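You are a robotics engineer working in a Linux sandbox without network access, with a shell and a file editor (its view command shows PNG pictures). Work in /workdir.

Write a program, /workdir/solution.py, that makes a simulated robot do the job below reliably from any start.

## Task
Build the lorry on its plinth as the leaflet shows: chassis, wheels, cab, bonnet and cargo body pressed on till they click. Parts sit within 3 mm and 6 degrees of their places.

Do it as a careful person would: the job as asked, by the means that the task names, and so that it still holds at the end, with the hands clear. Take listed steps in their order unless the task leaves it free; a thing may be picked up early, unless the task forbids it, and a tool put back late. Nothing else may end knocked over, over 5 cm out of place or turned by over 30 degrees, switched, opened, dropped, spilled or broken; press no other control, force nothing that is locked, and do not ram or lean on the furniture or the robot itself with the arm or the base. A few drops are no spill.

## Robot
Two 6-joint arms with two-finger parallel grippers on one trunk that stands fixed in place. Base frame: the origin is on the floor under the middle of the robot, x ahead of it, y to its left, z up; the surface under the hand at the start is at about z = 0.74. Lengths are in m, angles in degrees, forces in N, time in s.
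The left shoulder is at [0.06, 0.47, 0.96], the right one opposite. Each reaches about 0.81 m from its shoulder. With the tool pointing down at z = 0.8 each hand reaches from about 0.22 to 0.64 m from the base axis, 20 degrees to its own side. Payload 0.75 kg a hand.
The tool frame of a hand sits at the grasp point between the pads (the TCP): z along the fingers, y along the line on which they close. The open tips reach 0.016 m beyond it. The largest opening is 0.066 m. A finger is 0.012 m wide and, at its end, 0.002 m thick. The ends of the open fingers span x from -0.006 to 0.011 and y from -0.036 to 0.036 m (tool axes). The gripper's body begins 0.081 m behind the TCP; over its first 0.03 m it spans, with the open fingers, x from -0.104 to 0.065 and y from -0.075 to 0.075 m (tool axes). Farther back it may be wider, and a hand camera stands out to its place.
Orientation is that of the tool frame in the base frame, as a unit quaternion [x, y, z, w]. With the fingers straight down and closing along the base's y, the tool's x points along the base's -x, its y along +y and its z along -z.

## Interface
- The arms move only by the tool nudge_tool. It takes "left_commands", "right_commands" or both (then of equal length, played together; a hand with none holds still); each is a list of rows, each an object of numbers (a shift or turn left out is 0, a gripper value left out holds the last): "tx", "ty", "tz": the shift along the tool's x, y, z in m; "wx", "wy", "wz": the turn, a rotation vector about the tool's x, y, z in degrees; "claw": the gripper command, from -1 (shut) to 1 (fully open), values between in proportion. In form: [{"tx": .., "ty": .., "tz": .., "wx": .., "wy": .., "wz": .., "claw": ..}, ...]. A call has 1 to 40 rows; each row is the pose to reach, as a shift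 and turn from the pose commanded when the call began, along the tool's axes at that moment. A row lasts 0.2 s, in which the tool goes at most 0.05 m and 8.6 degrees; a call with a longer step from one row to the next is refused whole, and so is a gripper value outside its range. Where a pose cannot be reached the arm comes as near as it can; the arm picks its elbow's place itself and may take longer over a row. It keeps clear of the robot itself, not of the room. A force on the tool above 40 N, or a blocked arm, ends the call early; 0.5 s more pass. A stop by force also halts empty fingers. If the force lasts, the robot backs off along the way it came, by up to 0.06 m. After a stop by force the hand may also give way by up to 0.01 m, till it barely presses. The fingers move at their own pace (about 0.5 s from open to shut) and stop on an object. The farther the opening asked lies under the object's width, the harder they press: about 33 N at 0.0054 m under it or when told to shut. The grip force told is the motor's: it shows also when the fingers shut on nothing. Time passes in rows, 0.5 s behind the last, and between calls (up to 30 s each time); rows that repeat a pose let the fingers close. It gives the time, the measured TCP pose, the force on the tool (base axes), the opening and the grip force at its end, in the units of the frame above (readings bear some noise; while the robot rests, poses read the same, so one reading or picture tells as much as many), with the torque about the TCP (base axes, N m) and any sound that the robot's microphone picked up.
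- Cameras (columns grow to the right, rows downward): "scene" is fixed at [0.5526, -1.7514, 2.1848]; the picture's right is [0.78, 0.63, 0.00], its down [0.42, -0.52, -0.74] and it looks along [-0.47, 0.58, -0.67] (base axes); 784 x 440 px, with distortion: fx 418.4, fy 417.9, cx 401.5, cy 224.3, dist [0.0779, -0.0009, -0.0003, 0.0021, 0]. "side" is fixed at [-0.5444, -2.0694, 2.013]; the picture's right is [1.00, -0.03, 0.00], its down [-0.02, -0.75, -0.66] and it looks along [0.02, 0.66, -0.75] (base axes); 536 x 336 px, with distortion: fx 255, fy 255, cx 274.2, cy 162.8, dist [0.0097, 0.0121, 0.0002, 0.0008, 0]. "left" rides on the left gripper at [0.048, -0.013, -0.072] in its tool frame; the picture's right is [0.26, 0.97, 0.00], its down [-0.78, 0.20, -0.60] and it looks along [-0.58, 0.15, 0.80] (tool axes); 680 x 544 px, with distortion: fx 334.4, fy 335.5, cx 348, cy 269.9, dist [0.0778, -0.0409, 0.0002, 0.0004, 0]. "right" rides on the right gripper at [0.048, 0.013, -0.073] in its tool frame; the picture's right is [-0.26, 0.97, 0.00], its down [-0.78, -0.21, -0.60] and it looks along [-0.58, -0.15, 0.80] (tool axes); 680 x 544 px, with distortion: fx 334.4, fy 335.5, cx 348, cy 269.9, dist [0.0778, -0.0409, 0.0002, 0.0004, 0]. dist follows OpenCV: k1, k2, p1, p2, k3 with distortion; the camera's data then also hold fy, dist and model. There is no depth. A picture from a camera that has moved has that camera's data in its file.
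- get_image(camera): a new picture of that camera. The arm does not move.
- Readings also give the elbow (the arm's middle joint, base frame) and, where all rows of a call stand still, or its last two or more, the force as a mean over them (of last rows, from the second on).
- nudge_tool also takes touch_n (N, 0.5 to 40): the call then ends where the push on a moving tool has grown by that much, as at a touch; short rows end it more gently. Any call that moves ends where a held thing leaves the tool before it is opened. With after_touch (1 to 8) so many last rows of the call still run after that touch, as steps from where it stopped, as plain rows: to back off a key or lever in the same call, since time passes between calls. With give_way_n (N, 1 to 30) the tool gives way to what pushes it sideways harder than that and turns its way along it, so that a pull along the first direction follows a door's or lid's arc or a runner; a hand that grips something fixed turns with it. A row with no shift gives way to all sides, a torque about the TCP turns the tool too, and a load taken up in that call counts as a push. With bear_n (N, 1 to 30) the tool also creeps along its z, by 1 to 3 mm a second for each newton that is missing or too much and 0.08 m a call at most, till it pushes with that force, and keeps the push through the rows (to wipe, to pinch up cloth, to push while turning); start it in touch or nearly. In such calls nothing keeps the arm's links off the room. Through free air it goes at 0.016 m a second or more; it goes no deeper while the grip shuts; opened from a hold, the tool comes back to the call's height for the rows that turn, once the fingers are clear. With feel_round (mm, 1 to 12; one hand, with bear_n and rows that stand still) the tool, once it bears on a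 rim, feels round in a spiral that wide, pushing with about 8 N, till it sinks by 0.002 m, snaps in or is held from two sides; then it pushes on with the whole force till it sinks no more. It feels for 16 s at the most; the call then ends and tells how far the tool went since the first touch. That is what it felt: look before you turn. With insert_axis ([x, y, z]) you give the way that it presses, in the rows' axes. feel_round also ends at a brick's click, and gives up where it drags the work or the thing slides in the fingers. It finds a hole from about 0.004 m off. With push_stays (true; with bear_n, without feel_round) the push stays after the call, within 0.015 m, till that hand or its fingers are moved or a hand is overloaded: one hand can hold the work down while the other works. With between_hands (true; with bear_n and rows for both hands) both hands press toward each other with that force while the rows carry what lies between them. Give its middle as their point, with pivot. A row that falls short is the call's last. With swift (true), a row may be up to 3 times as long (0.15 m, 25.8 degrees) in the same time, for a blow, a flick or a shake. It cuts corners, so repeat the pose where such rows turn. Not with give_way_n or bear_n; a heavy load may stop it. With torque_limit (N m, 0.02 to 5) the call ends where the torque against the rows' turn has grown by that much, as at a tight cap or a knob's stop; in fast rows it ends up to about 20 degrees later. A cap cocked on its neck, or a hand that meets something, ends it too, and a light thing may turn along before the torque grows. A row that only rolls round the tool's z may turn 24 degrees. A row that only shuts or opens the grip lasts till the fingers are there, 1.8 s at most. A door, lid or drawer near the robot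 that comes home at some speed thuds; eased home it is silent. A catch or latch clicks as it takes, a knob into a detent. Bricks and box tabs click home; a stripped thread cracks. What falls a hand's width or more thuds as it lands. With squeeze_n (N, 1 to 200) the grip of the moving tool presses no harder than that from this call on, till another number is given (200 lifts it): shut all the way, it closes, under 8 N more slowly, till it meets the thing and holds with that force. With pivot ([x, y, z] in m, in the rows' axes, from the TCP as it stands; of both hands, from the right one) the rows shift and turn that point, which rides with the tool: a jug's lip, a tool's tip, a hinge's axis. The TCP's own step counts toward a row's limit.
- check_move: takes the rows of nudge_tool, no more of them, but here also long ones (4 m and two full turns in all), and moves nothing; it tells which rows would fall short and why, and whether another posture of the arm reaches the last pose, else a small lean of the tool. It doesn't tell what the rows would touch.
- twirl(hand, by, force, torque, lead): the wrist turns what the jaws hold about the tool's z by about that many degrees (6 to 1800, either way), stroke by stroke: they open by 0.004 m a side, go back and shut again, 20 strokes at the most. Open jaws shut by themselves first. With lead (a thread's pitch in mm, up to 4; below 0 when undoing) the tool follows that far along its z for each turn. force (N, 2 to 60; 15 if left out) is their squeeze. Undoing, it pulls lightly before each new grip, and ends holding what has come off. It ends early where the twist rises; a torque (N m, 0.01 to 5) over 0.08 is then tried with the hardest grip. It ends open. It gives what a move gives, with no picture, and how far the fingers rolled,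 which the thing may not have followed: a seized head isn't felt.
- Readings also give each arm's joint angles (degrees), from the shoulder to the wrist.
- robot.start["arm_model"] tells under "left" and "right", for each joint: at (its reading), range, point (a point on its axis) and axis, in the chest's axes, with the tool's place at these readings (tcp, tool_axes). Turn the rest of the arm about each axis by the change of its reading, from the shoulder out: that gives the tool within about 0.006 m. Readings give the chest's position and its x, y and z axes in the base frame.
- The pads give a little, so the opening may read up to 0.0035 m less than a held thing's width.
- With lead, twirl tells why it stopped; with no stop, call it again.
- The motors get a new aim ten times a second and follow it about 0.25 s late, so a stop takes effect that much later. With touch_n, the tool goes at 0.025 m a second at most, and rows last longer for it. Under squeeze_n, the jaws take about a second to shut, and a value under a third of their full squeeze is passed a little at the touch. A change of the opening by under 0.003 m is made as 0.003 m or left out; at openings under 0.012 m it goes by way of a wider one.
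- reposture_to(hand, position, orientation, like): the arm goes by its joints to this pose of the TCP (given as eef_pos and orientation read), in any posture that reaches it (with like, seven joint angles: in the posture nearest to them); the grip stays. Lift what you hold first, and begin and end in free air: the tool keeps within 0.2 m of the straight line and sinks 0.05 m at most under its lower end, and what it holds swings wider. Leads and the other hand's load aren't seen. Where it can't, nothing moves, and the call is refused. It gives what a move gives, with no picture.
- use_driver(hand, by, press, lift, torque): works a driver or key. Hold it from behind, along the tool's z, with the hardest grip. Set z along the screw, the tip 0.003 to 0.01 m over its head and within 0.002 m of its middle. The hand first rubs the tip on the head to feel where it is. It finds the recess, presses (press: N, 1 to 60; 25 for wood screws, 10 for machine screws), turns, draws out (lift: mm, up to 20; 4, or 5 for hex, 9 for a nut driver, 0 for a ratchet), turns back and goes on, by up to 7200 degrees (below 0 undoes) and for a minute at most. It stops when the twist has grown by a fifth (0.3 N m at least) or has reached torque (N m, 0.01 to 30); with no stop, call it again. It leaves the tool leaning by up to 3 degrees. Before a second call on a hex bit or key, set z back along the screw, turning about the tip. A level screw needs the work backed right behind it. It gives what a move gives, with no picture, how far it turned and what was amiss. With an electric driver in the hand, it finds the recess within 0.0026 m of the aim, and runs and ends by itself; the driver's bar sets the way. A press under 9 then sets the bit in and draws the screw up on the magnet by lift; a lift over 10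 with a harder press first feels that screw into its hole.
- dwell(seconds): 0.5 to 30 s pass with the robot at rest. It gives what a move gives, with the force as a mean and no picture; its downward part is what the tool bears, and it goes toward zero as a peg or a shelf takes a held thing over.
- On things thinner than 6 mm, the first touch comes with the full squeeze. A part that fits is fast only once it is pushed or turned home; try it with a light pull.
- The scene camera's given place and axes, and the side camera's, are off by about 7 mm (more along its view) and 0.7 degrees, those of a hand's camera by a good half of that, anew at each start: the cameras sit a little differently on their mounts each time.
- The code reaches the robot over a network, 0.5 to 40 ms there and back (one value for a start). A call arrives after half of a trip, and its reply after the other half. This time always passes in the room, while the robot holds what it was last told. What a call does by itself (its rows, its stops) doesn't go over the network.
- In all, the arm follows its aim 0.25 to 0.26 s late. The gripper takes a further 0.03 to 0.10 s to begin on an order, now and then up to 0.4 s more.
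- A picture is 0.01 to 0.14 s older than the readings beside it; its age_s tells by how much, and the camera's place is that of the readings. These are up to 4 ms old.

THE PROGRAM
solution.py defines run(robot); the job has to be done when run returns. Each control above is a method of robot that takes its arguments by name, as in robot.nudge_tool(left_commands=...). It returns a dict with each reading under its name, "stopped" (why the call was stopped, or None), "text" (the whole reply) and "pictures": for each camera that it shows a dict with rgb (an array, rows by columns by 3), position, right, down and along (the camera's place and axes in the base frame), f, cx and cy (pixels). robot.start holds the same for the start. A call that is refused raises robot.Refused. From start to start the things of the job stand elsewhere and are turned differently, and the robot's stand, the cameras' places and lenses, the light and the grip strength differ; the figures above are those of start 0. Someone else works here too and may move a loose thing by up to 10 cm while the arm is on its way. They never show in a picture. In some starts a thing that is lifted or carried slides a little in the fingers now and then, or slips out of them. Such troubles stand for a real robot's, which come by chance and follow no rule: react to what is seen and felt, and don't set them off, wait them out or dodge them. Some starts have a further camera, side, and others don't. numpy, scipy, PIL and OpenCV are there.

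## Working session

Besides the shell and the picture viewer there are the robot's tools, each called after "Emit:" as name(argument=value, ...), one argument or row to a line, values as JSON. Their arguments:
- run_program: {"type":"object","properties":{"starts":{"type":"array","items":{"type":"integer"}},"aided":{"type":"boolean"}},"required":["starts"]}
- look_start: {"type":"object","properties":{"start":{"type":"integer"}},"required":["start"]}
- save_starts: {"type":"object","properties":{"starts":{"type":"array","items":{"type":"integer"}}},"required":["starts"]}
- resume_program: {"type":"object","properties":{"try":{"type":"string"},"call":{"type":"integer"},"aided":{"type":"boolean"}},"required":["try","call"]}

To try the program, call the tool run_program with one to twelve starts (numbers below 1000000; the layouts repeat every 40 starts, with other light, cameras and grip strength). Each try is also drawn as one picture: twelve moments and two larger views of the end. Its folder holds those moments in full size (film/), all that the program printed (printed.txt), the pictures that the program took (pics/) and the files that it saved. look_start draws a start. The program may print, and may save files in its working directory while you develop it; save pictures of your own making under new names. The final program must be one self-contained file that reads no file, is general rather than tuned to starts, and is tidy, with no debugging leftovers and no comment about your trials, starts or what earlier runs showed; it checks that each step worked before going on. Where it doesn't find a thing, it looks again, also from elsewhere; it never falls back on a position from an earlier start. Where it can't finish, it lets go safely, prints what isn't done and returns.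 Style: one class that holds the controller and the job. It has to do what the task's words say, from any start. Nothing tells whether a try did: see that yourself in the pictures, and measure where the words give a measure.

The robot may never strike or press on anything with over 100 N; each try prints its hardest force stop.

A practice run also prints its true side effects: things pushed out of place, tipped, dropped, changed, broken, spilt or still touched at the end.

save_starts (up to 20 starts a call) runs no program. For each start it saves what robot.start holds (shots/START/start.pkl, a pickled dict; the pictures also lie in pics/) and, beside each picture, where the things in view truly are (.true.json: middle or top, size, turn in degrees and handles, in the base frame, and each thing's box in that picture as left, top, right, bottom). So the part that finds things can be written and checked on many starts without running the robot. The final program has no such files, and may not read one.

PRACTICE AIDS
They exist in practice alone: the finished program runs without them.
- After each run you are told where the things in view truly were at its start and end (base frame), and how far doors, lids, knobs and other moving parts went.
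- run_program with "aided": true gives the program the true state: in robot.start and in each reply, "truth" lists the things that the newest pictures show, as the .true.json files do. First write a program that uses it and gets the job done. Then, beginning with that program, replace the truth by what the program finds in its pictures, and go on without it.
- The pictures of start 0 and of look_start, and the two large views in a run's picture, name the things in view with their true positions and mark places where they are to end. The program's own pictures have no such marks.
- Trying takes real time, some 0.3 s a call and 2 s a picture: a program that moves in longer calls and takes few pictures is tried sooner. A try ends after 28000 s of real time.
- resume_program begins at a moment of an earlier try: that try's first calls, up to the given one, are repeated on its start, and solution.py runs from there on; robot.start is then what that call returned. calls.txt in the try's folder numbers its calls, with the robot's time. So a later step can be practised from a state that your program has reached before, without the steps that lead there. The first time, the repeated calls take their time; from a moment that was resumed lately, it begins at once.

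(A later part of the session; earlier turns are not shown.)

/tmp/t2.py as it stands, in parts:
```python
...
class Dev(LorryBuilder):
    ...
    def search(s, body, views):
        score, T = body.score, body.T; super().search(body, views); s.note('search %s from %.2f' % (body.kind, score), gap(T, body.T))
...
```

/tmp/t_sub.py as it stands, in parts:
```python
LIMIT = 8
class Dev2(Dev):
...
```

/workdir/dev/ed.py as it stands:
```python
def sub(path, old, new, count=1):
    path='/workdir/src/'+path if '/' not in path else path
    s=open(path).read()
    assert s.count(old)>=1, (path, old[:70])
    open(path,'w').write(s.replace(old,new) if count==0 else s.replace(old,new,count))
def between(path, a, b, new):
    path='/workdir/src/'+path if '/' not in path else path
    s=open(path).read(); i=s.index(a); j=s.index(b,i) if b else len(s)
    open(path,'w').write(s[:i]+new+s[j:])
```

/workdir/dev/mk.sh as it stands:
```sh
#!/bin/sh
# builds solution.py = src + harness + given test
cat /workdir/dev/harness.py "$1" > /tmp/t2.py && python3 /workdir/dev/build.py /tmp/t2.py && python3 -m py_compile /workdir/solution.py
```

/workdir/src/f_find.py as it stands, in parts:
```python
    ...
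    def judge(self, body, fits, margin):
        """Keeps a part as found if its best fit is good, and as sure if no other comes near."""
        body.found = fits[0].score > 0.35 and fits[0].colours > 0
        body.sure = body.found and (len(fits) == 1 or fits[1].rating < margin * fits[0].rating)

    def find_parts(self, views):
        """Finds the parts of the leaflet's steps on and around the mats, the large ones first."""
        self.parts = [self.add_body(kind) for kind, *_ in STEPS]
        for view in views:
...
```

```bash
cd /workdir && sed -n 1,147p src/f_find.py; cat src/e_state.py | sed -n 95,329p
```

```text
    # ------------------------------------------------------------ finding things

    def match_slab(self, view, body, paint, around, radius):
        """The place near a point where a flat rectangular body covers the most of its colour in a view."""
        cell, half = 0.005, np.linalg.norm(body.form.high[:2]) + 0.005
        count, inner = 2 * int((half + radius) / cell) + 1, 2 * int(half / cell) + 1
        ground = (pixel_grid((0, 0), (count, count), 1) - count // 2) * cell + around[:2]
        points = apply(inverse(self.camera(view)), np.c_[ground, np.full(len(ground), TABLE + 0.01)])
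        uv = pixels(view, points)
        seen = sample(view.tones, uv.reshape(count, count, 2)).reshape(-1, 3)
        hit = cast(self.scene(view)[0][:4], np.zeros(3), unit(points))
        chroma = np.linalg.norm((seen - view.cast - TONES[PAINTS.index(paint)])[:, 1:], axis=1)
        votes = np.clip((0.16 - chroma) * 20, -1, 1) * (usable(view, uv) & (hit.item < 0) & (points[:, 2] > 0.05))
        best = None
        for yaw in np.arange(-12, 13, 1.5):
            local = np.abs((pixel_grid((0, 0), (inner, inner), 1) - inner // 2) * cell @ turn(Z, yaw)[:2, :2])
            beyond = (local - body.form.high[:2]).max(1)
            template = np.where(beyond < 0, 0.3 + (beyond > -0.025), -1.0 * (beyond < 0.02))
            scores = cv2.matchTemplate(np.float32(votes).reshape(count, -1), np.float32(template).reshape(inner, -1),
                                       cv2.TM_CCORR)
            _, score, _, at = cv2.minMaxLoc(scores)
            if best is None or score > best[0]:
                best = score, pose(np.r_[around[:2] + (np.array(at) - len(scores) // 2) * cell, TABLE], turn(Z, yaw))
        return best[1]

    def refit(self, views, schedule):
        """Calibrates the views' arms afresh on the mats and the plinth."""
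        cameras = [self.camera(view) for view in views]
        for view, camera in zip(views, cameras):
            k = slice(view.arm.slot, view.arm.slot + 24)
            view.arm.calibration[:], self.covariance[k], self.covariance[:, k] = 0, 0, 0
            self.covariance[k, k] = np.diag(CALIBRATION ** 2)
            view.error = gap(self.tool(view.arm, view.q), camera @ inverse(view.arm.mount))
        for body in self.bodies:
            self.doubt(body, (40, 40, 0.1), (0.02, 0.02, 5))
        self.adjust(views, schedule)

    def find_mat(self, arm):
        """Looks at an arm's mat from several sides, which also shows how far the arm's readings are off."""
        mat, views, mirror = self.add_body(arm.name + ' mat'), [], np.array([1, arm.side, 1])
        target = np.array([0.44, 0.06 + 0.28 * arm.side, TABLE])
        for offset, along, distance, turned in MAT_VIEWS:
            if not self.face(arm, target + offset * mirror, sights_along(along * mirror, distance), turned):
                self.fail('no place to look from')
            view, = self.look([arm])
            place = self.match_slab(view, mat, 'mat', target, 0.16 if not views else 0.07 if len(views) < 3 else 0.02)
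            if not views:
                mat.T, mat.found = place, True
            tool = self.tool(arm, view.q)
            view.error = gap(tool, mat.T @ inverse(place) @ tool) * (len(views) < 3)
            views.append(view)
            if len(views) <= 3:
                self.refit(views, WIDEST_FIT)
            target = mat.T[:3, 3]
            for _, T in self.furniture if arm is self.left else ():
                T[:2, 3] = target[:2]
        self.refit(views, WIDE_FIT)
        self.mats.append(mat)
        self.park(arm)
        return views

    def survey(self):
        """Finds the mats, the plinth and the parts."""
        self.bodies, self.mats, self.covariance = [], [], self.covariance[:48, :48]
        self.make_way(None)
        views = self.find_mat(self.left)
        self.mats[0].found = False
        views += self.find_mat(self.right)
        self.mats[0].found = True
        self.plinth = self.add_body('plinth')
        between = (self.mats[0].T + self.mats[1].T)[:3, 3] / 2
        self.plinth.T = self.match_slab(views[len(MAT_VIEWS) - 1], self.plinth, 'slate', between, 0.05)
        self.plinth.found = True
        self.refit(views, WIDEST_FIT)
        self.find_parts(views)
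        for body in self.bodies:
            body.home = body.T
            body.sure |= body.kind not in PINCHES

    def ground(self, places):
        """The height of the table, mat or plinth at each of many places."""
        height = np.full(len(places), TABLE)
        for slab in self.mats + [self.plinth]:
            over = (np.abs((places[:, :2] - slab.T[:2, 3]) @ slab.T[:2, :2]) < slab.form.high[:2]).all(1)
            height[over] = TABLE + slab.form.highs[0, 2]
        return height

    def mask(self, view, body=None):
        """Notes where a view shows bare backdrop, or strikes one more body out of that."""
        rays = sight(view, pixel_grid((0, 0), view.size, 2))
        items, owners = self.scene(view)
        if body:
            view.open &= cast([item for item, owner in zip(items, owners) if owner is body], np.zeros(3), rays).item < 0
            return
        furniture = [(form, inverse(self.camera(view)) @ T) for form, T in self.furniture[1:]]
        hit = cast(items + furniture, np.zeros(3), rays)
        fixed = [self.table[0]] + [body.form for body in self.mats + [self.plinth]]
        view.open = np.isin(hit.item, [k for k, ((form, _), owner) in enumerate(zip(items, owners))
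                                       if any(form is other for other in fixed) or getattr(owner, 'fitted', False)])
        view.backdrop = np.maximum(plausibility(view, hit.paint, 1.7) + 0.8, -2.6)

    def guesses(self, body, looks, places, askew):
        """The likeliest ways in which a part lies at one of the places, flat or askew on top of other things."""
        form, random, count = body.form, np.random.default_rng(0), 12000 * (1 + askew)
        turns, heights = map(np.array, zip(*form.rests))
        leans = int(form.size < LARGE and not askew)

        def poses(g):
            """Middles and turns for rows of x, y, yaw, rest, leaning on a slab's edge, height and two tilts."""
            rest, arm = g[:, 3].astype(int), 0.3 * form.size * g[:, 4:5]
            levels = np.array([self.ground(g[:, :2] + arm * way) for way in ((0, 1), (0, -1), (-1, 0), (1, 0))])
            tilts = (levels[::2] - levels[1::2]).T * 2 / form.size + g[:, 6:]
            turned = Rotation.from_rotvec(np.c_[tilts, np.zeros(len(g))]).as_matrix() @ about(Z, g[:, 2]) @ turns[rest]
            return np.c_[g[:, :2], levels.mean(0) + heights[rest] + np.abs(g[:, 5])], turned

        points = np.c_[places, self.ground(places) + 0.012 + 0.03 * askew]
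        hints = [sample(cv2.blur(maps.max(0), (5, 5)), pixels(view, apply(inverse(camera), points))[:, None] / 2)
                 for view, maps, camera in looks]
        odds = np.mean(hints, 0).ravel() ** 2 + 1e-4
        spread = np.r_[form.size, form.size, 110, 0, 0, askew * np.array([0.08, 1.5, 1.5])]
        g = np.c_[places[random.choice(len(places), count, p=odds / odds.sum())], random.uniform(0, 360, count),
                  random.integers(0, len(turns), count), random.integers(0, 1 + leans, count),
                  random.normal(size=(count, 3)) * askew * [0.05, 0.2, 0.2]]
        for detail, keep, jitter in SIFTINGS[:2] * askew + SIFTINGS + [(150, 5 + 3 * leans, 0)]:
            middles, turned = poses(g)
            merits = sum(support(*look, form, middles, turned, detail) for look in looks) * (1 + 0.12 * (g[:, 3] == 0))
            order = np.argsort(-merits)
            g = g[order[distinct(body.kind, form.size, middles[order], turned[order], keep)]]
            if jitter:
                g = np.vstack([g, np.c_[g[:, :4], leans - g[:, 4], g[:, 5:]]]
                              + [g + random.normal(size=g.shape) * spread * jitter for _ in range(30)])
        return [pose(middle, R) @ pose(-centre(form)) for middle, R in zip(*poses(g))]

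    def rate(self, body, looks, T, askew):
        """Fits a part from a guessed pose, and rates the result by its colours and edges."""
        body.parent, body.T, body.found, large = None, T, True, body.form.size > LARGE
        if large and not askew:
            self.doubt(body, (6, 6, 0.1), (0.05, 0.05, 6))
        else:
            self.doubt(body, (4, 4, 2 + 2 * askew), (5, 5, 8))
        self.adjust([look[0] for look in looks], WIDE_FIT if large or askew else FINE_FIT, only=body)
        colours = sum(coverage(view, maps, body.form, inverse(camera) @ body.T) for view, maps, camera in looks) / 12
        rating = max(colours, 0) * min(body.score / 0.55, 1) + (body.score - 0.3) * body.seen
        return Record(rating=rating * (1 + 0.02 * body.T[2, 2] - 0.05 * askew), colours=colours, score=body.score,
                      seen=body.seen, T=body.T)

    def fade(self, arm, degrees):
        """Forgets an arm's error in its last posture as it moves away from that."""
        k, kept = arm.slot + np.arange(18, 24), np.exp(-degrees / 60)
        arm.calibration[18:] *= kept
        self.covariance[k] *= kept
        self.covariance[:, k] *= kept
        self.covariance[k, k] += (1 - kept ** 2) * CALIBRATION[18:] ** 2

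    @staticmethod
    def fail(reason):
        raise RuntimeError(reason)

    def other(self, arm):
        return self.right if arm is self.left else self.left

    def misreading(self, arm, q):
        zero, sag, _, present = np.degrees(arm.calibration).reshape(4, 6)
        return zero + sag * gravity_load(arm.side, q) + present

    def tool(self, arm, q=None):
        """Where the tool truly is at a reading."""
        q = arm.q if q is None else q
        return forward(arm.side, q + self.misreading(arm, q)).tool

    def joints(self, arm, T):
        """The reading at which the tool truly is at T."""
        q = joints_for(arm.side, T)
        return q - self.misreading(arm, q)

    def add_body(self, kind):
        body = Record(kind=kind, form=self.forms[kind], slot=len(self.covariance), parent=None, T=np.eye(4),
                      found=False, hidden=False, sure=False, fitted=False, clicked=False, refused=False,
                      slid=False, score=0.0, seen=0, presses=0, shunned=0.0, home=None)
        self.covariance = block_diag(self.covariance, np.eye(6))
        self.bodies.append(body)
        return body

    def doubt(self, body, millimetres, degrees):
        """Restarts a body's uncertainty, in its parent's axes."""
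        k = slice(body.slot, body.slot + 6)
        self.covariance[k], self.covariance[:, k] = 0, 0
        self.covariance[k, k] = np.diag(np.r_[np.ones(3) * millimetres / 1000, np.radians(np.ones(3) * degrees)] ** 2)

    def shake(self, body, millimetres, degrees):
        """Adds to a body's uncertainty."""
        k = np.arange(6) + body.slot
        self.covariance[k, k] += np.r_[np.ones(3) * millimetres / 1000, np.radians(np.ones(3) * degrees)] ** 2

    def where(self, thing):
        """The pose of a body, or of an arm's tool."""
        if not hasattr(thing, 'form'):
            return self.tool(thing)
        return thing.T if thing.parent is None else self.where(thing.parent) @ thing.T

    def rides(self, thing, carrier):
        return thing is not None and (thing is carrier or self.rides(thing.parent, carrier))

    def middle(self, body):
        return apply(self.where(body), centre(body.form))

    def attach(self, body, parent):
        """Lets a body ride on an arm, on another body or on nothing from now on."""
        T = self.where(body)
        body.parent, body.T = parent, np.eye(4)
        body.T = inverse(self.where(body)) @ T
        for arm in self.arms:
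            arm.held = body if arm is parent else None if arm.held is body else arm.held

    def items(self, but=()):
        return [(b.form, self.where(b)) for b in self.bodies if b.found and not any(b is other for other in but)]

    def correct(self, change):
        for arm in self.arms:
            arm.calibration += change[arm.slot:arm.slot + 24]
        for body in self.bodies:
            pivot = pose(apply(body.T, centre(body.form)))
            body.T = pivot @ step(change[body.slot:body.slot + 6]) @ inverse(pivot) @ body.T

    # ------------------------------------------------------------ looking

    def look(self, arms):
        """A view from each of the arms, once they are at rest."""
        self.read(self.robot.dwell(seconds=0.5))
        views = list(map(develop, [self.robot.get_image(camera=arm.name)['pictures'][arm.name] for arm in arms]))
        for arm, view in zip(arms, views):
            view.arm, view.q, view.opening, view.other = arm, arm.q, arm.width, self.limbs(self.other(arm))
            view.error, view.noise, view.camera = np.zeros(6), VIEW_NOISE, None
            fingers = np.median(view.tones[-100:-40, np.r_[10:60, -60:-10]], (0, 1))
            view.cast[1:] = (fingers - TONES[PAINTS.index('finger')])[1:]
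        return views

    def camera(self, view):
        if view.camera is not None:
            return view.camera
        return self.tool(view.arm, view.q) @ step(view.error) @ view.arm.mount @ step(view.arm.calibration[12:18])

    def fingers(self, T, opening):
        return [(self.forms[name], T @ pose(Y * flip * opening / 2, np.diag([1, flip, 1])))
                for flip in (1, -1) for name in ('blade', 'knuckle')]

    def scene(self, view, column=0, size=0):
        """All that a view shows, in the camera's axes, and (with size) how it moves there as the state changes."""
        arm, to_camera = view.arm, inverse(self.camera(view))
        tool = inverse(arm.mount @ step(arm.calibration[12:18]))
        items = self.fingers(tool, view.opening)
        items += [(form, to_camera @ T) for form, T in view.other + [self.table, self.platform]]
        owners = [arm, None, arm] + [None] * (len(items) - 3)
        for body in self.bodies:
            if body.found and not body.hidden:
                items.append((body.form, tool @ body.T if body.parent is arm else to_camera @ self.where(body)))
                owners.append(body)
        if not size:
            return items, owners
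        on_hand = np.zeros((6, size))
        on_hand[:, arm.slot + 12:arm.slot + 18] = -np.eye(6)
        in_room = on_hand - adjoint(to_camera) @ self.arm_rates(arm, view.q, size)
        in_room[:, column:column + 6] = -adjoint(tool)
        rates = []
        for owner, (_, T) in zip(owners, items):
            rates.append(on_hand if self.rides(owner, arm) else in_room)
            while owner is not None and owner is not arm:
                own = np.zeros((6, size))
                if hasattr(owner, 'form'):
                    T = T @ inverse(owner.T)
                    own[:, owner.slot:owner.slot + 6] = adjoint(T @ pose(apply(owner.T, centre(owner.form))))
                else:
                    own = adjoint(to_camera) @ self.arm_rates(owner, owner.q, size)
                rates[-1], owner = rates[-1] + own, owner.parent
        return items, owners, rates

    def arm_rates(self, arm, q, size):
        chain, rates = forward(arm.side, q + self.misreading(arm, q)), np.zeros((6, size))
        twists = np.c_[np.cross(chain.points, chain.axes), chain.axes].T
        rates[:, arm.slot:arm.slot + 24] = np.c_[twists, twists * gravity_load(arm.side, q), np.zeros((6, 6)), twists]
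        return rates

    def balance(self, view):
        """Takes the picture's exposure and colour cast from the surfaces that should show in it."""
        uv = pixel_grid((0, 0), view.size, 16)
        paint = cast(self.scene(view)[0], np.zeros(3), sight(view, uv)).paint
        known = np.isin(paint, [PAINTS.index(name) for name in ('mat', 'slate', 'olive', 'tan')]) & usable(view, uv)
        if known.sum() > 30:
            view.cast = np.median(sample(view.tones, uv[known]) - TONES[paint[known]], 0)

    def edge_terms(self, views, reach, only):
        """For each view and thing in it: its edge points' candidates, and how they move with the state."""
        terms, first = [], len(self.covariance)
        for k, view in enumerate(views):
            items, owners, rates = self.scene(view, first + 6 * k, first + 6 * len(views))
            chosen = [i for i, owner in enumerate(owners)
                      if owner is not None and (only is None or self.rides(owner, only))]
            edges = outline(view, items, chosen, 3.0)
            if len(edges.uv):
                offsets, merits = edge_candidates(view, edges, reach)
                motion = edge_rates(view, edges)
                terms += [
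                    Record(owner=owners[i], offsets=offsets[m], merits=merits[m], motion=motion[m], rates=rates[i])
                    for i in chosen if (m := edges.item == i).any()]
        return terms

    def adjust(self, views, schedule=FINE_FIT, only=None):
        """Fits the arms' calibration and all poses, or only one body's pose, to the edges in the views."""
        first = len(self.covariance)
        prior = block_diag(self.covariance, *[np.diag(view.noise ** 2) for view in views])
        moved = np.concatenate([np.zeros(first)] + [view.error for view in views])
        free = np.arange(len(prior)) if only is None else only.slot + np.arange(6)
        information = np.linalg.inv(prior[np.ix_(free, free)])
        for reach, blurs in schedule:
            for view in views if only is None else ():
                self.balance(view)
            terms, change = self.edge_terms(views, reach, only), np.zeros(len(prior))
            for blur in np.repeat(blurs, 3):
                matrix, pull = information.copy(), -information @ moved[free]
                for term in terms:
                    aim, term.trust = assign(term.offsets, term.merits, term.motion @ (term.rates @ change), blur)
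                    faith = np.clip(term.trust.mean() * 6 - 1.2, 0.02, 1)
                    weights = term.trust * faith / blur ** 2 / (1 + len(aim) / 80)
                    rates, weighted = term.rates[:, free], term.motion.T * weights
                    matrix += rates.T @ (weighted @ term.motion @ rates)
                    pull += rates.T @ (weighted @ aim)
                change[free] = np.linalg.solve(matrix, pull)
            self.correct(change)
            moved += change
            for view, error in zip(views, moved[first:].reshape(-1, 6)):
                view.error = error.copy()
        if only is None:
            self.covariance = np.linalg.inv(matrix)[:first, :first]
        for body in self.bodies if only is None else [only]:
            body.seen, score = self.agreement(body, [term for term in terms if self.rides(term.owner, body)])
            kept = 0 if only else max(1 - body.seen / 100, 0)
            body.score = kept * body.score + (1 - kept) * score

    @staticmethod
    def agreement(body, terms):
        """The number of a body's edge points and their mean trust; a long body has to agree both along and across."""
        trust = np.concatenate([np.zeros(0)] + [term.trust for term in terms])
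        score = trust.sum() / (len(trust) + 1)
        if terms and body.form.size > 0.15:
            pulls = np.vstack([term.motion @ term.rates[:, body.slot:body.slot + 3] for term in terms])
            pulls = (pulls @ body.T[:3, :2]) ** 2
            pulls /= pulls.sum(1, keepdims=True) + 1e-9
            score = min(score, *(trust @ pulls + 20 * score) / (pulls.sum(0) + 20) + 0.06)
        return len(trust), score

    def search(self, body, views):
        """Fits a body from other poses near its own, and keeps one that is the more clearly better the farther off."""
        held = any(body is arm.held for arm in self.arms)
        spread = SLIP if held else TUMBLE if body.kind in PINCHES else SLIDE
        pivot, start, seen = pose(PINCH_POINT if held else apply(body.T, centre(body.form))), body.T, body.seen
        best = max(body.score, 0.38 * (spread is SLIDE)) ** 2 * seen, start
        self.doubt(body, *spread)
        for shift, angles in self.random.normal(size=(10, 2, 3)) * spread:
            body.T = pivot @ step(np.r_[shift / 1000, np.radians(angles)]) @ inverse(pivot) @ start
            self.adjust(views, WIDE_FIT, only=body)
            merit = body.score ** 2 * min(body.seen, seen) / (1.12 + 1.4 * np.linalg.norm(gap(start, body.T)[3:]))
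            best = max(best, (merit, body.T), key=lambda fit: fit[0])
            if body.score > GOOD_FIT + 0.05 and best[1] is body.T:
                break
        body.T = best[1]
        self.doubt(body, *spread / 3)

    def observe(self, arms, schedule=FINE_FIT, suspects=()):
        """Fits all to a view from each of the arms; suspects that fit badly are tried in other poses."""
        views = self.look(arms)
        for view in views:
            view.noise = VIEW_NOISE / 5
            self.fade(view.arm, 1)
        self.adjust(views, schedule)
        for body in suspects:
            if body.score < GOOD_FIT and body.seen > 40:
                self.search(body, views)
                self.adjust(views)
        for view in views:
            view.camera = self.camera(view)
        return views
```

```bash
cd /workdir && grep -n "def evidence" -A40 src/c_see.py | head -70; for s in 90 94 85 83; do grep -h "judge chassis" runs/044_start$s/log.txt | cut -c1-200 | sed -n 2,9p; echo; done
```

```text
123:def evidence(view, form):
124-    """For a shape's paints, maps of how much better they explain the picture than the known backdrop does."""
125-    maps = np.zeros((len(PAINTS),) + view.usable[::2, ::2].shape, np.float32)
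126-    for paint in set(form.paints):
127-        maps[paint] = (np.clip(plausibility(view, paint) - view.backdrop, -3, 2) * view.open).reshape(maps.shape[1:])
128-    return maps * view.usable[::2, ::2]
129-
130-
131-def support(view, maps, camera, form, middles, turns, count=None):
132-    """The evidence, in pixels, that a shape has its middle at each of many points with the given turns."""
133-    eyes = np.einsum('hi,hij->hj', camera[:3, 3] - middles, turns)
134-    aspect = (eyes @ DIRECTIONS.T).argmax(1)
135-    points = form.aspects.points[aspect, :count] @ np.float32(np.swapaxes(turns, 1, 2) @ camera[:3, :3])
136-    points += np.float32(apply(inverse(camera), middles))[:, None]
137-    depth, (focal, middle) = np.maximum(points[..., 2], 0.01), np.float32([view.focal, view.centre + 1]) / 2
138-    u, v = (np.clip(points[..., k] / depth * focal[k] + middle[k], 0, maps.shape[2 - k] - 1).astype(int)
139-            for k in (0, 1))
140-    areas = form.aspects.areas[aspect] * view.focal.prod() / (eyes ** 2).sum(1)
141-    return maps[form.aspects.paints[aspect, :count], v, u].mean(1) * areas
142-
143-
144-def coverage(view, maps, form, T):
145-    """The evidence, in pixels, for a shape posed in the camera's axes."""
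146-    uv = pixels(view, apply(T, np.vstack(form.corners))) / 2
147-    low, high = (np.clip(corner, 0, maps.shape[:0:-1]).astype(int) for corner in (uv.min(0), uv.max(0) + 1))
148-    pitch = 1 + int(max(high - low) / 100)
149-    grid = pixel_grid(low, high, pitch).astype(int)
150-    paint = cast([(form, T)], np.zeros(3), sight(view, 2 * grid)).paint
151-    return 4 * pitch ** 2 * maps[paint, grid[:, 1], grid[:, 0]][paint >= 0].sum()
152-
153-
154-def distinct(kind, size, middles, turns, count):
155-    """The indices of the first few poses that differ clearly from those before them."""
156-    axes = turns[:, :, 2] if kind in ROUND else turns.reshape(-1, 9) / np.sqrt(2)
157-    kept, left = [], np.arange(len(middles))
158-    while len(left) and len(kept) < count:
159-        kept.append(left[0])
160-        apart = np.linalg.norm(axes[left] - axes[left[0]], axis=1)
161-        if kind in REVERSIBLE:
162-            apart = np.minimum(apart, np.linalg.norm(axes[left] - axes[left[0]] * np.tile([-1, -1, 1], 3), axis=1))
163-        left = left[(apart > 0.6) | (np.linalg.norm(middles[left] - middles[left[0]], axis=1) > 0.015 + 0.15 * size)]
  205 0 chassis: judge chassis found False sure False at [453.2 110.7 791.5] up [ 0.  0. 10.] | 696(c-662 s0.67 n1966) 11(c144 s0.19 n375) -41(c-71 s0.22 n537) -42(c-1251 s0.28 n1905) 
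  241 0 chassis: judge chassis found False sure False at [453.  111.1 791.8] up [ 0.  0. 10.] | 321(c-153 s0.66 n910) 32(c131 s0.25 n525) 32(c152 s0.22 n357) 32(c179 s0.22 n501) 
  282 0 chassis: judge chassis found True sure False at [453.  111.3 791.3] up [ 0.  0. 10.] | 814(c648 s0.67 n519) 396(c547 s0.37 n536) 274(c466 s0.33 n534) 209(c426 s0.29 n525) 
  323 0 chassis: judge chassis found False sure False at [453.2 110.8 791.4] up [-0.  0. 10.] | 663(c-673 s0.67 n1844) 192(c-1329 s0.40 n1912) -33(c-179 s0.27 n1333) -53(c-338 s0.25 n1161) 
  359 0 chassis: judge chassis found False sure False at [453.3 110.8 791.5] up [-0.  0. 10.] | 633(c-587 s0.68 n1720) 10(c69 s0.18 n92) -3(c27 s0.19 n115) -6(c54 s0.13 n113) 
  405 0 chassis: judge chassis found False sure False at [453.2 110.8 791.4] up [-0.  0. 10.] | 724(c-676 s0.67 n1995) 12(c78 s0.26 n619) -17(c17 s0.16 n163) -30(c-1242 s0.28 n1948) 
  441 0 chassis: judge chassis found False sure False at [453.  111.1 791.8] up [ 0.  0. 10.] | 323(c-197 s0.66 n923) 41(c133 s0.24 n325) 26(c159 s0.21 n386) 6(c-409 s0.31 n934) 
  481 0 chassis: judge chassis found True sure False at [453.1 111.1 791.5] up [ 0.  0. 10.] | 812(c650 s0.67 n511) 398(c565 s0.37 n528) 262(c471 s0.32 n523) 234(c385 s0.33 n493) 

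  206 0 chassis: judge chassis found False sure False at [456.8  45.5 791.7] up [-0.  0. 10.] | 690(c-853 s0.67 n1944) 77(c-1519 s0.34 n1953) 76(c170 s0.28 n182) 32(c158 s0.21 n283) 
  244 0 chassis: judge chassis found True sure False at [456.7  46.1 792.2] up [-0.  0. 10.] | 458(c196 s0.65 n789) 112(c219 s0.29 n382) 70(c200 s0.25 n385) 56(c194 s0.22 n246) 
  279 0 chassis: judge chassis found False sure False at [456.5  45.5 791.8] up [-0.  0. 10.] | 689(c-749 s0.67 n1928) 72(c-1455 s0.34 n1915) 9(c-98 s0.31 n914) 5(c-324 s0.30 n1399) 
  320 0 chassis: judge chassis found True sure False at [456.7  45.4 791.7] up [-0.  0. 10.] | 782(c614 s0.65 n555) 342(c504 s0.35 n578) 328(c533 s0.33 n518) 201(c397 s0.30 n582) 
  359 0 chassis: judge chassis found False sure False at [456.4  45.5 791.7] up [-0.  0. 10.] | 685(c-792 s0.67 n1923) 78(c-1475 s0.34 n1918) 9(c29 s0.29 n706) 1(c-598 s0.30 n1654) 
  396 0 chassis: judge chassis found False sure False at [456.4  45.5 791.7] up [-0.  0. 10.] | 685(c-845 s0.68 n1873) 61(c-1401 s0.33 n1848) -42(c195 s0.17 n755) -83(c84 s0.11 n537) 
  444 0 chassis: judge chassis found False sure False at [456.4  45.5 791.5] up [-0.  0. 10.] | 696(c-753 s0.67 n1930) 82(c176 s0.29 n1060) 66(c-1508 s0.33 n2002) 20(c28 s0.31 n514) 
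  482 0 chassis: judge chassis found True sure False at [456.7  46.1 791.9] up [-0.  0. 10.] | 370(c103 s0.65 n793) 119(c240 s0.28 n444) 107(c220 s0.29 n345) 85(c220 s0.26 n384) 

  171 0 chassis: judge chassis found True sure False at [438.2 281.8 763.9] up [ 0.  0. 10.] | 9742(c8910 s0.62 n1988) 5223(c8082 s0.34 n1919) 3650(c7987 s0.27 n1934) 2136(c6968 s0.19 n1897) 
  208 0 chassis: judge chassis found True sure True at [438.2 282.  763.9] up [ 0.  0. 10.] | 8731(c7975 s0.62 n1845) 4098(c7088 s0.31 n1975) 3475(c7288 s0.28 n1852) 1874(c6141 s0.19 n1841) 
  296 0 chassis: judge chassis found False sure False at [400.2 108.9 795.7] up [ 0.  2. 10.] | 732(c-1800 s0.65 n2144) 7(c68 s0.13 n54) -23(c33 s0.09 n142) -29(c-30 s0.10 n156) 
  332 0 chassis: judge chassis found True sure True at [400.4 109.2 795.9] up [ 0.  2. 10.] | 383(c74 s0.66 n887) -1(c62 s0.18 n187) -19(c92 s0.16 n337) -21(c55 s0.14 n223) 
  367 0 chassis: judge chassis found False sure False at [400.2 109.  795.7] up [ 0.  2. 10.] | 731(c-1441 s0.66 n2073) -37(c-104 s0.15 n261) -83(c17 s0.09 n441) -90(c-900 s0.19 n842) 
  407 0 chassis: judge chassis found True sure False at [400.3 108.5 795.1] up [ 0.  2. 10.] | 774(c602 s0.63 n588) 257(c474 s0.31 n555) 224(c464 s0.28 n599) 87(c345 s0.22 n543) 
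  448 0 chassis: judge chassis found False sure False at [399.9 108.9 795.7] up [ 0.  2. 10.] | 728(c-1418 s0.66 n2090) -15(c-349 s0.10 n80) -32(c-3 s0.11 n180) -108(c-142 s0.06 n489) 
  485 0 chassis: judge chassis found False sure False at [399.8 108.8 795.5] up [ 0.  2. 10.] | 674(c-1154 s0.68 n1818) 81(c-1657 s0.35 n1821) -19(c43 s0.10 n144) -22(c10 s0.03 n92) 

  203 0 chassis: judge chassis found False sure False at [351.1  48.6 799.2] up [-0.  0. 10.] | 599(c-1494 s0.60 n2030) 57(c-2054 s0.33 n1914) -19(c-78 s0.08 n89) -21(c-263 s0.28 n1192) 
  241 0 chassis: judge chassis found True sure False at [350.6  49.  799.6] up [-0.  0. 10.] | 376(c132 s0.61 n814) 108(c393 s0.23 n756) 98(c354 s0.24 n774) 67(c282 s0.23 n686) 
  276 0 chassis: judge chassis found False sure False at [350.7  48.5 799. ] up [-0.  0. 10.] | 568(c-1179 s0.63 n1798) 70(c-1691 s0.34 n1772) 59(c-538 s0.35 n1261) 5(c-412 s0.31 n697) 
  316 0 chassis: judge chassis found True sure False at [350.   47.4 799.4] up [-0.  0. 10.] | 1415(c1197 s0.61 n845) 619(c1006 s0.33 n853) 512(c930 s0.32 n778) 360(c890 s0.26 n737) 
  358 0 chassis: judge chassis found False sure False at [350.3  48.2 799. ] up [-0.  0. 10.] | 560(c-1190 s0.62 n1804) 57(c-521 s0.35 n1266) 55(c-1679 s0.33 n1778) 45(c-609 s0.33 n1289) 
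  394 0 chassis: judge chassis found False sure False at [350.3  48.3 799.2] up [-0.  0. 10.] | 570(c-881 s0.63 n1774) 91(c-1337 s0.35 n1732) -6(c-34 s0.04 n22) -9(c-33 s0.13 n50) 
  429 0 chassis: judge chassis found False sure False at [350.2  48.2 798.8] up [-0.  0. 10.] | 622(c-1354 s0.61 n2066) 61(c-1916 s0.33 n1942) -3(c149 s0.23 n853) -9(c18 s0.14 n80) 
  466 0 chassis: judge chassis found True sure False at [350.2  48.9 799.5] up [-0.  0. 10.] | 318(c76 s0.61 n818) 104(c300 s0.26 n800) 42(c335 s0.21 n932) 35(c134 s0.24 n386) 
```

```bash
cd /workdir && grep -H "judge" runs/0[34]*/log.txt | grep -v "^runs/044" | python3 -c "
import sys,re
rows=[]
for l in sys.stdin:
    m=re.search(r'judge (.*?) found (\w+) sure (\w+).*?\| (-?\d+)\(c(-?\d+) s([\d.]+) n(\d+)\)',l)
    if m and int(m.group(5))<=0: rows.append((float(m.group(6)),int(m.group(4)),int(m.group(5)),int(m.group(7)),m.group(1),l.split('/')[1]))
print(len(rows))
for r in sorted(rows,reverse=True)[:30]: print(r)
print()
for r in sorted(rows,key=lambda r:-r[1])[:15]: print(r)
"
```

```text
10
(0.46, 79, -286, 526, 'cab', '035_start63')
(0.24, 0, 0, 2, 'wheel', '030_start52')
(0.11, -71, 0, 369, 'wheel', '030_start52')
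(0.09, -70, 0, 329, 'wheel', '030_start52')
(0.0, 0, 0, 0, 'wheel', '030_start52')
(0.0, 0, 0, 0, 'wheel', '030_start52')
(0.0, 0, 0, 0, 'wheel', '030_start52')
(0.0, 0, 0, 0, 'wheel', '030_start52')
(0.0, 0, 0, 0, 'wheel', '030_start52')
(0.0, 0, 0, 0, 'tank', '033_start49')

(0.46, 79, -286, 526, 'cab', '035_start63')
(0.0, 0, 0, 0, 'wheel', '030_start52')
(0.0, 0, 0, 0, 'wheel', '030_start52')
(0.24, 0, 0, 2, 'wheel', '030_start52')
(0.0, 0, 0, 0, 'wheel', '030_start52')
(0.0, 0, 0, 0, 'wheel', '030_start52')
(0.0, 0, 0, 0, 'wheel', '030_start52')
(0.0, 0, 0, 0, 'tank', '033_start49')
(0.09, -70, 0, 329, 'wheel', '030_start52')
(0.11, -71, 0, 369, 'wheel', '030_start52')
```

```bash
cd /workdir && cat > dev/e44.py <<'EOF'
from ed import *
sub('f_find.py', '''        """Keeps a part as found if its best fit is good, and as sure if no other comes near."""
        body.found = fits[0].score > 0.35 and fits[0].colours > 0
        body.sure = body.found and (len(fits) == 1 or fits[1].rating < margin * fits[0].rating)
''', '''        """Keeps a part as found if its best fit is good, and as sure if no other comes near.

        On a backdrop of the part's own colour, its edges alone have to tell."""
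        best = fits[0]
        body.found = best.score > 0.35 and best.colours > 0 or best.score > 0.5 and best.rating > 80
        body.sure = body.found and (len(fits) == 1 or fits[1].rating < margin * best.rating)
''')
EOF
dev/py e44.py && rm dev/e44.py; sed -i 's/^LIMIT = 8/LIMIT = 6/' /tmp/t_sub.py; sh dev/mk.sh /tmp/t_sub.py; grep -n "best.rating > 80" solution.py
```

```text
1220:        body.found = best.score > 0.35 and best.colours > 0 or best.score > 0.5 and best.rating > 80
```

Emit:
run_program(
  starts=[90,94,85,83,87,92],
  aided=true,
)

```text
start 90: the program ran to its end; ended at 1390 s after 923 calls; force stops 0; side effects: none; picture: runs/045_start90/film.png
truly, at the start (base frame, m): slate plinth middle [0.456, 0.108, 0.768], turned -91.0 degrees; lorry engine middle [0.313, 0.36, 0.765], turned 150.0 degrees; lorry radiator middle [0.43, 0.586, 0.746], turned -6.0 degrees; lorry seat middle [0.496, 0.47, 0.77], turned 6.0 degrees; lorry seat middle [0.33, 0.542, 0.77], turned 172.0 degrees; steering column middle [0.503, 0.405, 0.767], turned 95.0 degrees; lorry windscreen middle [0.596, -0.212, 0.767], turned -92.0 degrees; cab roof middle [0.578, -0.089, 0.756], turned -92.0 degrees; lorry fuel tank middle [0.604, 0.486, 0.763], turned 117.0 degrees; oil drum middle [0.484, -0.101, 0.769], turned -129.0 degrees; oil drum middle [0.515, -0.284, 0.769], turned -43.0 degrees; tailgate middle [0.554, -0.21, 0.761], turned -92.0 degrees; lorry chassis middle [0.458, 0.267, 0.764], turned -90.0 degrees; lorry cab middle [0.578, 0.385, 0.787], turned -90.0 degrees; lorry bonnet middle [0.427, 0.401, 0.773], turned -90.0 degrees; cargo body middle [0.338, -0.054, 0.772], turned -8.0 degrees
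truly, at the end (base frame, m): slate plinth middle [0.458, 0.111, 0.768], turned -92.0 degrees; lorry engine middle [0.362, 0.114, 0.815], turned -91.0 degrees; lorry radiator middle [0.326, 0.115, 0.82], turned 89.0 degrees; lorry seat middle [0.438, 0.091, 0.829], turned -91.0 degrees; lorry seat middle [0.33, 0.542, 0.77], turned 173.0 degrees; steering column middle [0.414, 0.091, 0.827], turned -14.0 degrees; lorry windscreen middle [0.401, 0.113, 0.851], turned -91.0 degrees; cab roof middle [0.577, -0.089, 0.756], turned -92.0 degrees; lorry fuel tank middle [0.604, 0.486, 0.763], turned 117.0 degrees; oil drum middle [0.484, -0.101, 0.769], turned -129.0 degrees; oil drum middle [0.515, -0.284, 0.769], turned -43.0 degrees; tailgate middle [0.553, -0.21, 0.761], turned -92.0 degrees; lorry chassis middle [0.456, 0.111, 0.79], turned -91.0 degrees; lorry cab middle [0.427, 0.112, 0.838], turned -91.0 degrees; lorry bonnet middle [0.427, 0.401, 0.773], turned -90.0 degrees; cargo body middle [0.338, -0.054, 0.772], turned -8.0 degrees
Setback: injected drop
Setback: injected theft
Setback: stopped in row 13 (left hand): the held thing left the tool; the commanded pose is now the measured one
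Not done: step 2 (wheel), step 3 (wheel), step 4 (wheel), step 5 (wheel), step 9 (bonnet), step 11 (seat), step 14 (roof), step 15 (tank), step 16 (cargo), step 17 (drum), step 18 (drum), step 19 (wheel), step 20 (tailgate)

start 94: the program ran to its end; ended at 1692 s after 1123 calls; force stops 0; side effects: none; picture: runs/045_start94/film.png
truly, at the start (base frame, m): slate plinth middle [0.459, 0.043, 0.768], turned -91.0 degrees; lorry engine middle [0.338, 0.317, 0.765], turned -90.0 degrees; lorry radiator middle [0.369, 0.489, 0.77], turned -11.0 degrees; lorry seat middle [0.433, 0.525, 0.753], turned -101.0 degrees; lorry seat middle [0.362, 0.388, 0.77], turned 85.0 degrees; steering column middle [0.5, 0.293, 0.767], turned -133.0 degrees; lorry windscreen middle [0.6, -0.253, 0.767], turned -90.0 degrees; cab roof middle [0.578, -0.131, 0.756], turned -90.0 degrees; lorry fuel tank middle [0.594, 0.455, 0.763], turned 23.0 degrees; oil drum middle [0.498, -0.045, 0.76], turned 136.0 degrees; oil drum middle [0.468, -0.282, 0.769], turned 77.0 degrees; tailgate middle [0.558, -0.253, 0.761], turned -90.0 degrees; lorry chassis middle [0.458, 0.217, 0.764], turned -90.0 degrees; lorry cab middle [0.578, 0.335, 0.787], turned -90.0 degrees; lorry bonnet middle [0.427, 0.351, 0.773], turned -90.0 degrees; cargo body middle [0.372, -0.133, 0.772], turned -90.0 degrees
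truly, at the end (base frame, m): slate plinth middle [0.467, 0.076, 0.768], turned -91.0 degrees; lorry engine middle [0.37, 0.076, 0.815], turned -90.0 degrees; lorry radiator middle [0.335, 0.076, 0.82], turned 90.0 degrees; lorry seat middle [0.447, 0.055, 0.829], turned -89.0 degrees; lorry seat middle [0.362, 0.388, 0.77], turned 85.0 degrees; steering column middle [0.423, 0.055, 0.827], turned -165.0 degrees; lorry windscreen middle [0.41, 0.076, 0.851], turned -90.0 degrees; cab roof middle [0.579, -0.131, 0.756], turned -90.0 degrees; lorry fuel tank middle [0.594, 0.455, 0.763], turned 23.0 degrees; oil drum middle [0.461, -0.541, 0.754], turned 0.0 degrees; oil drum middle [0.469, -0.282, 0.769], turned 78.0 degrees; tailgate middle [0.559, -0.253, 0.761], turned -90.0 degrees; lorry chassis middle [0.465, 0.076, 0.79], turned -90.0 degrees; lorry cab middle [0.436, 0.076, 0.838], turned -90.0 degrees; lorry bonnet middle [0.427, 0.351, 0.773], turned -90.0 degrees; cargo body middle [0.373, -0.133, 0.772], turned -90.0 degrees
Setback: injected drop
Setback: the engine is not where it was
Setback: injected theft
Not done: step 2 (wheel), step 3 (wheel), step 4 (wheel), step 5 (wheel), step 9 (bonnet), step 11 (seat), step 14 (roof), step 15 (tank), step 16 (cargo), step 17 (drum), step 18 (drum), step 19 (wheel), step 20 (tailgate)

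start 85: the program ran to its end; ended at 1152 s after 779 calls; force stops 0; side effects: none; picture: runs/045_start85/film.png
truly, at the start (base frame, m): slate plinth middle [0.4, 0.106, 0.768], turned -94.0 degrees; lorry engine middle [0.267, 0.415, 0.765], turned 78.0 degrees; lorry radiator middle [0.383, 0.549, 0.762], turned 7.0 degrees; lorry seat middle [0.477, 0.524, 0.77], turned -55.0 degrees; lorry seat middle [0.459, 0.432, 0.77], turned -45.0 degrees; steering column middle [0.458, 0.373, 0.767], turned -90.0 degrees; lorry windscreen middle [0.549, -0.204, 0.767], turned -88.0 degrees; cab roof middle [0.522, -0.083, 0.756], turned -88.0 degrees; lorry fuel tank middle [0.532, 0.493, 0.763], turned -90.0 degrees; oil drum middle [0.452, -0.076, 0.769], turned -115.0 degrees; oil drum middle [0.266, -0.22, 0.769], turned 68.0 degrees; tailgate middle [0.507, -0.206, 0.761], turned -88.0 degrees; lorry chassis middle [0.408, 0.267, 0.764], turned -90.0 degrees; lorry cab middle [0.528, 0.385, 0.787], turned -90.0 degrees; lorry bonnet middle [0.377, 0.401, 0.773], turned -90.0 degrees; cargo body middle [0.284, -0.067, 0.772], turned -2.0 degrees
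truly, at the end (base frame, m): slate plinth middle [0.4, 0.106, 0.768], turned -94.0 degrees; lorry engine middle [0.305, 0.113, 0.815], turned -94.0 degrees; lorry radiator middle [0.269, 0.116, 0.82], turned -94.0 degrees; lorry seat middle [0.38, 0.087, 0.829], turned -92.0 degrees; lorry seat middle [0.459, 0.432, 0.77], turned -45.0 degrees; steering column middle [0.356, 0.088, 0.827], turned 173.0 degrees; lorry windscreen middle [0.344, 0.111, 0.851], turned -94.0 degrees; cab roof middle [0.521, -0.083, 0.756], turned -88.0 degrees; lorry fuel tank middle [0.532, 0.493, 0.763], turned -90.0 degrees; oil drum middle [0.452, -0.076, 0.769], turned -115.0 degrees; oil drum middle [0.266, -0.22, 0.769], turned 68.0 degrees; tailgate middle [0.506, -0.206, 0.761], turned -88.0 degrees; lorry chassis middle [0.398, 0.107, 0.79], turned -94.0 degrees; lorry cab middle [0.37, 0.109, 0.838], turned -94.0 degrees; lorry bonnet middle [0.377, 0.401, 0.773], turned -90.0 degrees; cargo body middle [0.283, -0.067, 0.772], turned -2.0 degrees
Setback: injected drop
Setback: injected theft
Not done: step 2 (wheel), step 3 (wheel), step 4 (wheel), step 5 (wheel), step 9 (bonnet), step 11 (seat), step 14 (roof), step 15 (tank), step 16 (cargo), step 17 (drum), step 18 (drum), step 19 (wheel), step 20 (tailgate)

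start 83: the program ran to its end; ended at 1307 s after 875 calls; force stops 0; side effects: none; picture: runs/045_start83/film.png
truly, at the start (base frame, m): slate plinth middle [0.362, 0.045, 0.768], turned -89.0 degrees; lorry engine middle [0.433, 0.502, 0.763], turned -167.0 degrees; lorry radiator middle [0.265, 0.483, 0.77], turned -7.0 degrees; lorry seat middle [0.443, 0.436, 0.77], turned 100.0 degrees; lorry seat middle [0.392, 0.429, 0.77], turned 152.0 degrees; steering column middle [0.391, 0.288, 0.767], turned 71.0 degrees; lorry windscreen middle [0.5, -0.253, 0.767], turned -90.0 degrees; cab roof middle [0.478, -0.131, 0.756], turned -90.0 degrees; lorry fuel tank middle [0.482, 0.443, 0.763], turned -90.0 degrees; oil drum middle [0.402, -0.144, 0.769], turned 48.0 degrees; oil drum middle [0.42, -0.303, 0.769], turned -130.0 degrees; tailgate middle [0.458, -0.253, 0.761], turned -90.0 degrees; lorry chassis middle [0.365, 0.188, 0.764], turned 91.0 degrees; lorry cab middle [0.478, 0.335, 0.787], turned -90.0 degrees; lorry bonnet middle [0.327, 0.351, 0.773], turned -90.0 degrees; cargo body middle [0.272, -0.108, 0.772], turned -91.0 degrees
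truly, at the end (base frame, m): slate plinth middle [0.392, 0.063, 0.768], turned -88.0 degrees; lorry engine middle [0.296, 0.06, 0.815], turned -88.0 degrees; lorry radiator middle [0.26, 0.058, 0.82], turned 91.0 degrees; lorry seat middle [0.374, 0.041, 0.829], turned -86.0 degrees; lorry seat middle [0.392, 0.429, 0.77], turned 152.0 degrees; steering column middle [0.349, 0.041, 0.827], turned 2.0 degrees; lorry windscreen middle [0.335, 0.061, 0.851], turned -88.0 degrees; cab roof middle [0.478, -0.131, 0.756], turned -90.0 degrees; lorry fuel tank middle [0.482, 0.443, 0.763], turned -90.0 degrees; oil drum middle [0.402, -0.144, 0.769], turned 48.0 degrees; oil drum middle [0.42, -0.303, 0.769], turned -130.0 degrees; tailgate middle [0.458, -0.253, 0.761], turned -90.0 degrees; lorry chassis middle [0.39, 0.063, 0.79], turned -88.0 degrees; lorry cab middle [0.361, 0.062, 0.838], turned -88.0 degrees; lorry bonnet middle [0.327, 0.351, 0.773], turned -90.0 degrees; cargo body middle [0.272, -0.108, 0.772], turned -91.0 degrees
Setback: injected drop
Setback: injected theft
Not done: step 2 (wheel), step 3 (wheel), step 4 (wheel), step 5 (wheel), step 9 (bonnet), step 11 (seat), step 14 (roof), step 15 (tank), step 16 (cargo), step 17 (drum), step 18 (drum), step 19 (wheel), step 20 (tailgate)

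start 87: the program ran to its end; ended at 1286 s after 883 calls; force stops 0; side effects: none; picture: runs/045_start87/film.png
truly, at the start (base frame, m): slate plinth middle [0.415, 0.087, 0.768], turned -90.0 degrees; lorry engine middle [0.273, 0.362, 0.765], turned -15.0 degrees; lorry radiator middle [0.326, 0.531, 0.77], turned 1.0 degrees; lorry seat middle [0.493, 0.522, 0.77], turned 11.0 degrees; lorry seat middle [0.458, 0.445, 0.77], turned -90.0 degrees; steering column middle [0.458, 0.373, 0.767], turned -90.0 degrees; lorry windscreen middle [0.55, -0.203, 0.767], turned -90.0 degrees; cab roof middle [0.528, -0.081, 0.756], turned -90.0 degrees; lorry fuel tank middle [0.532, 0.493, 0.763], turned -90.0 degrees; oil drum middle [0.441, -0.023, 0.769], turned -73.0 degrees; oil drum middle [0.523, -0.33, 0.769], turned 170.0 degrees; tailgate middle [0.508, -0.203, 0.761], turned -90.0 degrees; lorry chassis middle [0.408, 0.267, 0.764], turned -90.0 degrees; lorry cab middle [0.528, 0.385, 0.787], turned -90.0 degrees; lorry bonnet middle [0.377, 0.401, 0.773], turned -90.0 degrees; cargo body middle [0.322, -0.083, 0.772], turned -90.0 degrees
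truly, at the end (base frame, m): slate plinth middle [0.418, 0.09, 0.768], turned -90.0 degrees; lorry engine middle [0.321, 0.09, 0.815], turned -90.0 degrees; lorry radiator middle [0.286, 0.089, 0.82], turned 90.0 degrees; lorry seat middle [0.493, 0.522, 0.77], turned 11.0 degrees; lorry seat middle [0.398, 0.069, 0.829], turned -90.0 degrees; steering column middle [0.374, 0.069, 0.827], turned -144.0 degrees; lorry windscreen middle [0.361, 0.09, 0.851], turned -90.0 degrees; cab roof middle [0.528, -0.081, 0.756], turned -90.0 degrees; lorry fuel tank middle [0.532, 0.493, 0.763], turned -90.0 degrees; oil drum middle [0.441, -0.023, 0.769], turned -73.0 degrees; oil drum middle [0.523, -0.33, 0.769], turned 170.0 degrees; tailgate middle [0.508, -0.203, 0.761], turned -90.0 degrees; lorry chassis middle [0.416, 0.09, 0.79], turned -90.0 degrees; lorry cab middle [0.386, 0.09, 0.838], turned -90.0 degrees; lorry bonnet middle [0.377, 0.401, 0.773], turned -90.0 degrees; cargo body middle [0.322, -0.083, 0.772], turned -90.0 degrees
Setback: injected drop
Setback: injected theft
Not done: step 2 (wheel), step 3 (wheel), step 4 (wheel), step 5 (wheel), step 9 (bonnet), step 11 (seat), step 14 (roof), step 15 (tank), step 16 (cargo), step 17 (drum), step 18 (drum), step 19 (wheel), step 20 (tailgate)

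start 92: the program ran to its end; ended at 1248 s after 827 calls; force stops 0; side effects: none; picture: runs/045_start92/film.png
truly, at the start (base frame, m): slate plinth middle [0.408, 0.1, 0.768], turned -88.0 degrees; lorry engine middle [0.288, 0.367, 0.765], turned -90.0 degrees; lorry radiator middle [0.261, 0.45, 0.77], turned 59.0 degrees; lorry seat middle [0.509, 0.568, 0.753], turned -85.0 degrees; lorry seat middle [0.456, 0.431, 0.77], turned -173.0 degrees; steering column middle [0.309, 0.431, 0.767], turned 143.0 degrees; lorry windscreen middle [0.55, -0.203, 0.767], turned -90.0 degrees; cab roof middle [0.528, -0.081, 0.756], turned -90.0 degrees; lorry fuel tank middle [0.568, 0.475, 0.763], turned 122.0 degrees; oil drum middle [0.48, 0.015, 0.76], turned -6.0 degrees; oil drum middle [0.429, -0.183, 0.769], turned -7.0 degrees; tailgate middle [0.508, -0.203, 0.761], turned -90.0 degrees; lorry chassis middle [0.408, 0.267, 0.764], turned -90.0 degrees; lorry cab middle [0.528, 0.385, 0.787], turned -90.0 degrees; lorry bonnet middle [0.377, 0.401, 0.773], turned -90.0 degrees; cargo body middle [0.393, -0.067, 0.772], turned -93.0 degrees
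truly, at the end (base frame, m): slate plinth middle [0.408, 0.1, 0.768], turned -88.0 degrees; lorry engine middle [0.312, 0.097, 0.815], turned -88.0 degrees; lorry radiator middle [0.276, 0.096, 0.82], turned -89.0 degrees; lorry seat middle [0.39, 0.078, 0.829], turned -87.0 degrees; lorry seat middle [0.456, 0.431, 0.77], turned -173.0 degrees; lorry windscreen middle [0.352, 0.099, 0.851], turned -88.0 degrees; cab roof middle [0.527, -0.081, 0.756], turned -90.0 degrees; lorry fuel tank middle [0.568, 0.475, 0.763], turned 122.0 degrees; oil drum middle [0.48, 0.014, 0.76], turned -5.0 degrees; oil drum middle [0.428, -0.183, 0.769], turned -7.0 degrees; tailgate middle [0.507, -0.203, 0.761], turned -90.0 degrees; lorry chassis middle [0.406, 0.1, 0.79], turned -88.0 degrees; lorry cab middle [0.377, 0.099, 0.838], turned -88.0 degrees; lorry bonnet middle [0.377, 0.401, 0.773], turned -90.0 degrees; cargo body middle [0.393, -0.067, 0.772], turned -93.0 degrees; lorry wheel middle [0.292, 0.503, 0.775], turned 121.0 degrees
Setback: injected drop
Setback: injected theft
Not done: step 2 (wheel), step 3 (wheel), step 4 (wheel), step 5 (wheel), step 9 (bonnet), step 11 (seat), step 14 (roof), step 15 (tank), step 16 (cargo), step 17 (drum), step 18 (drum), step 19 (wheel), step 20 (tailgate)
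```

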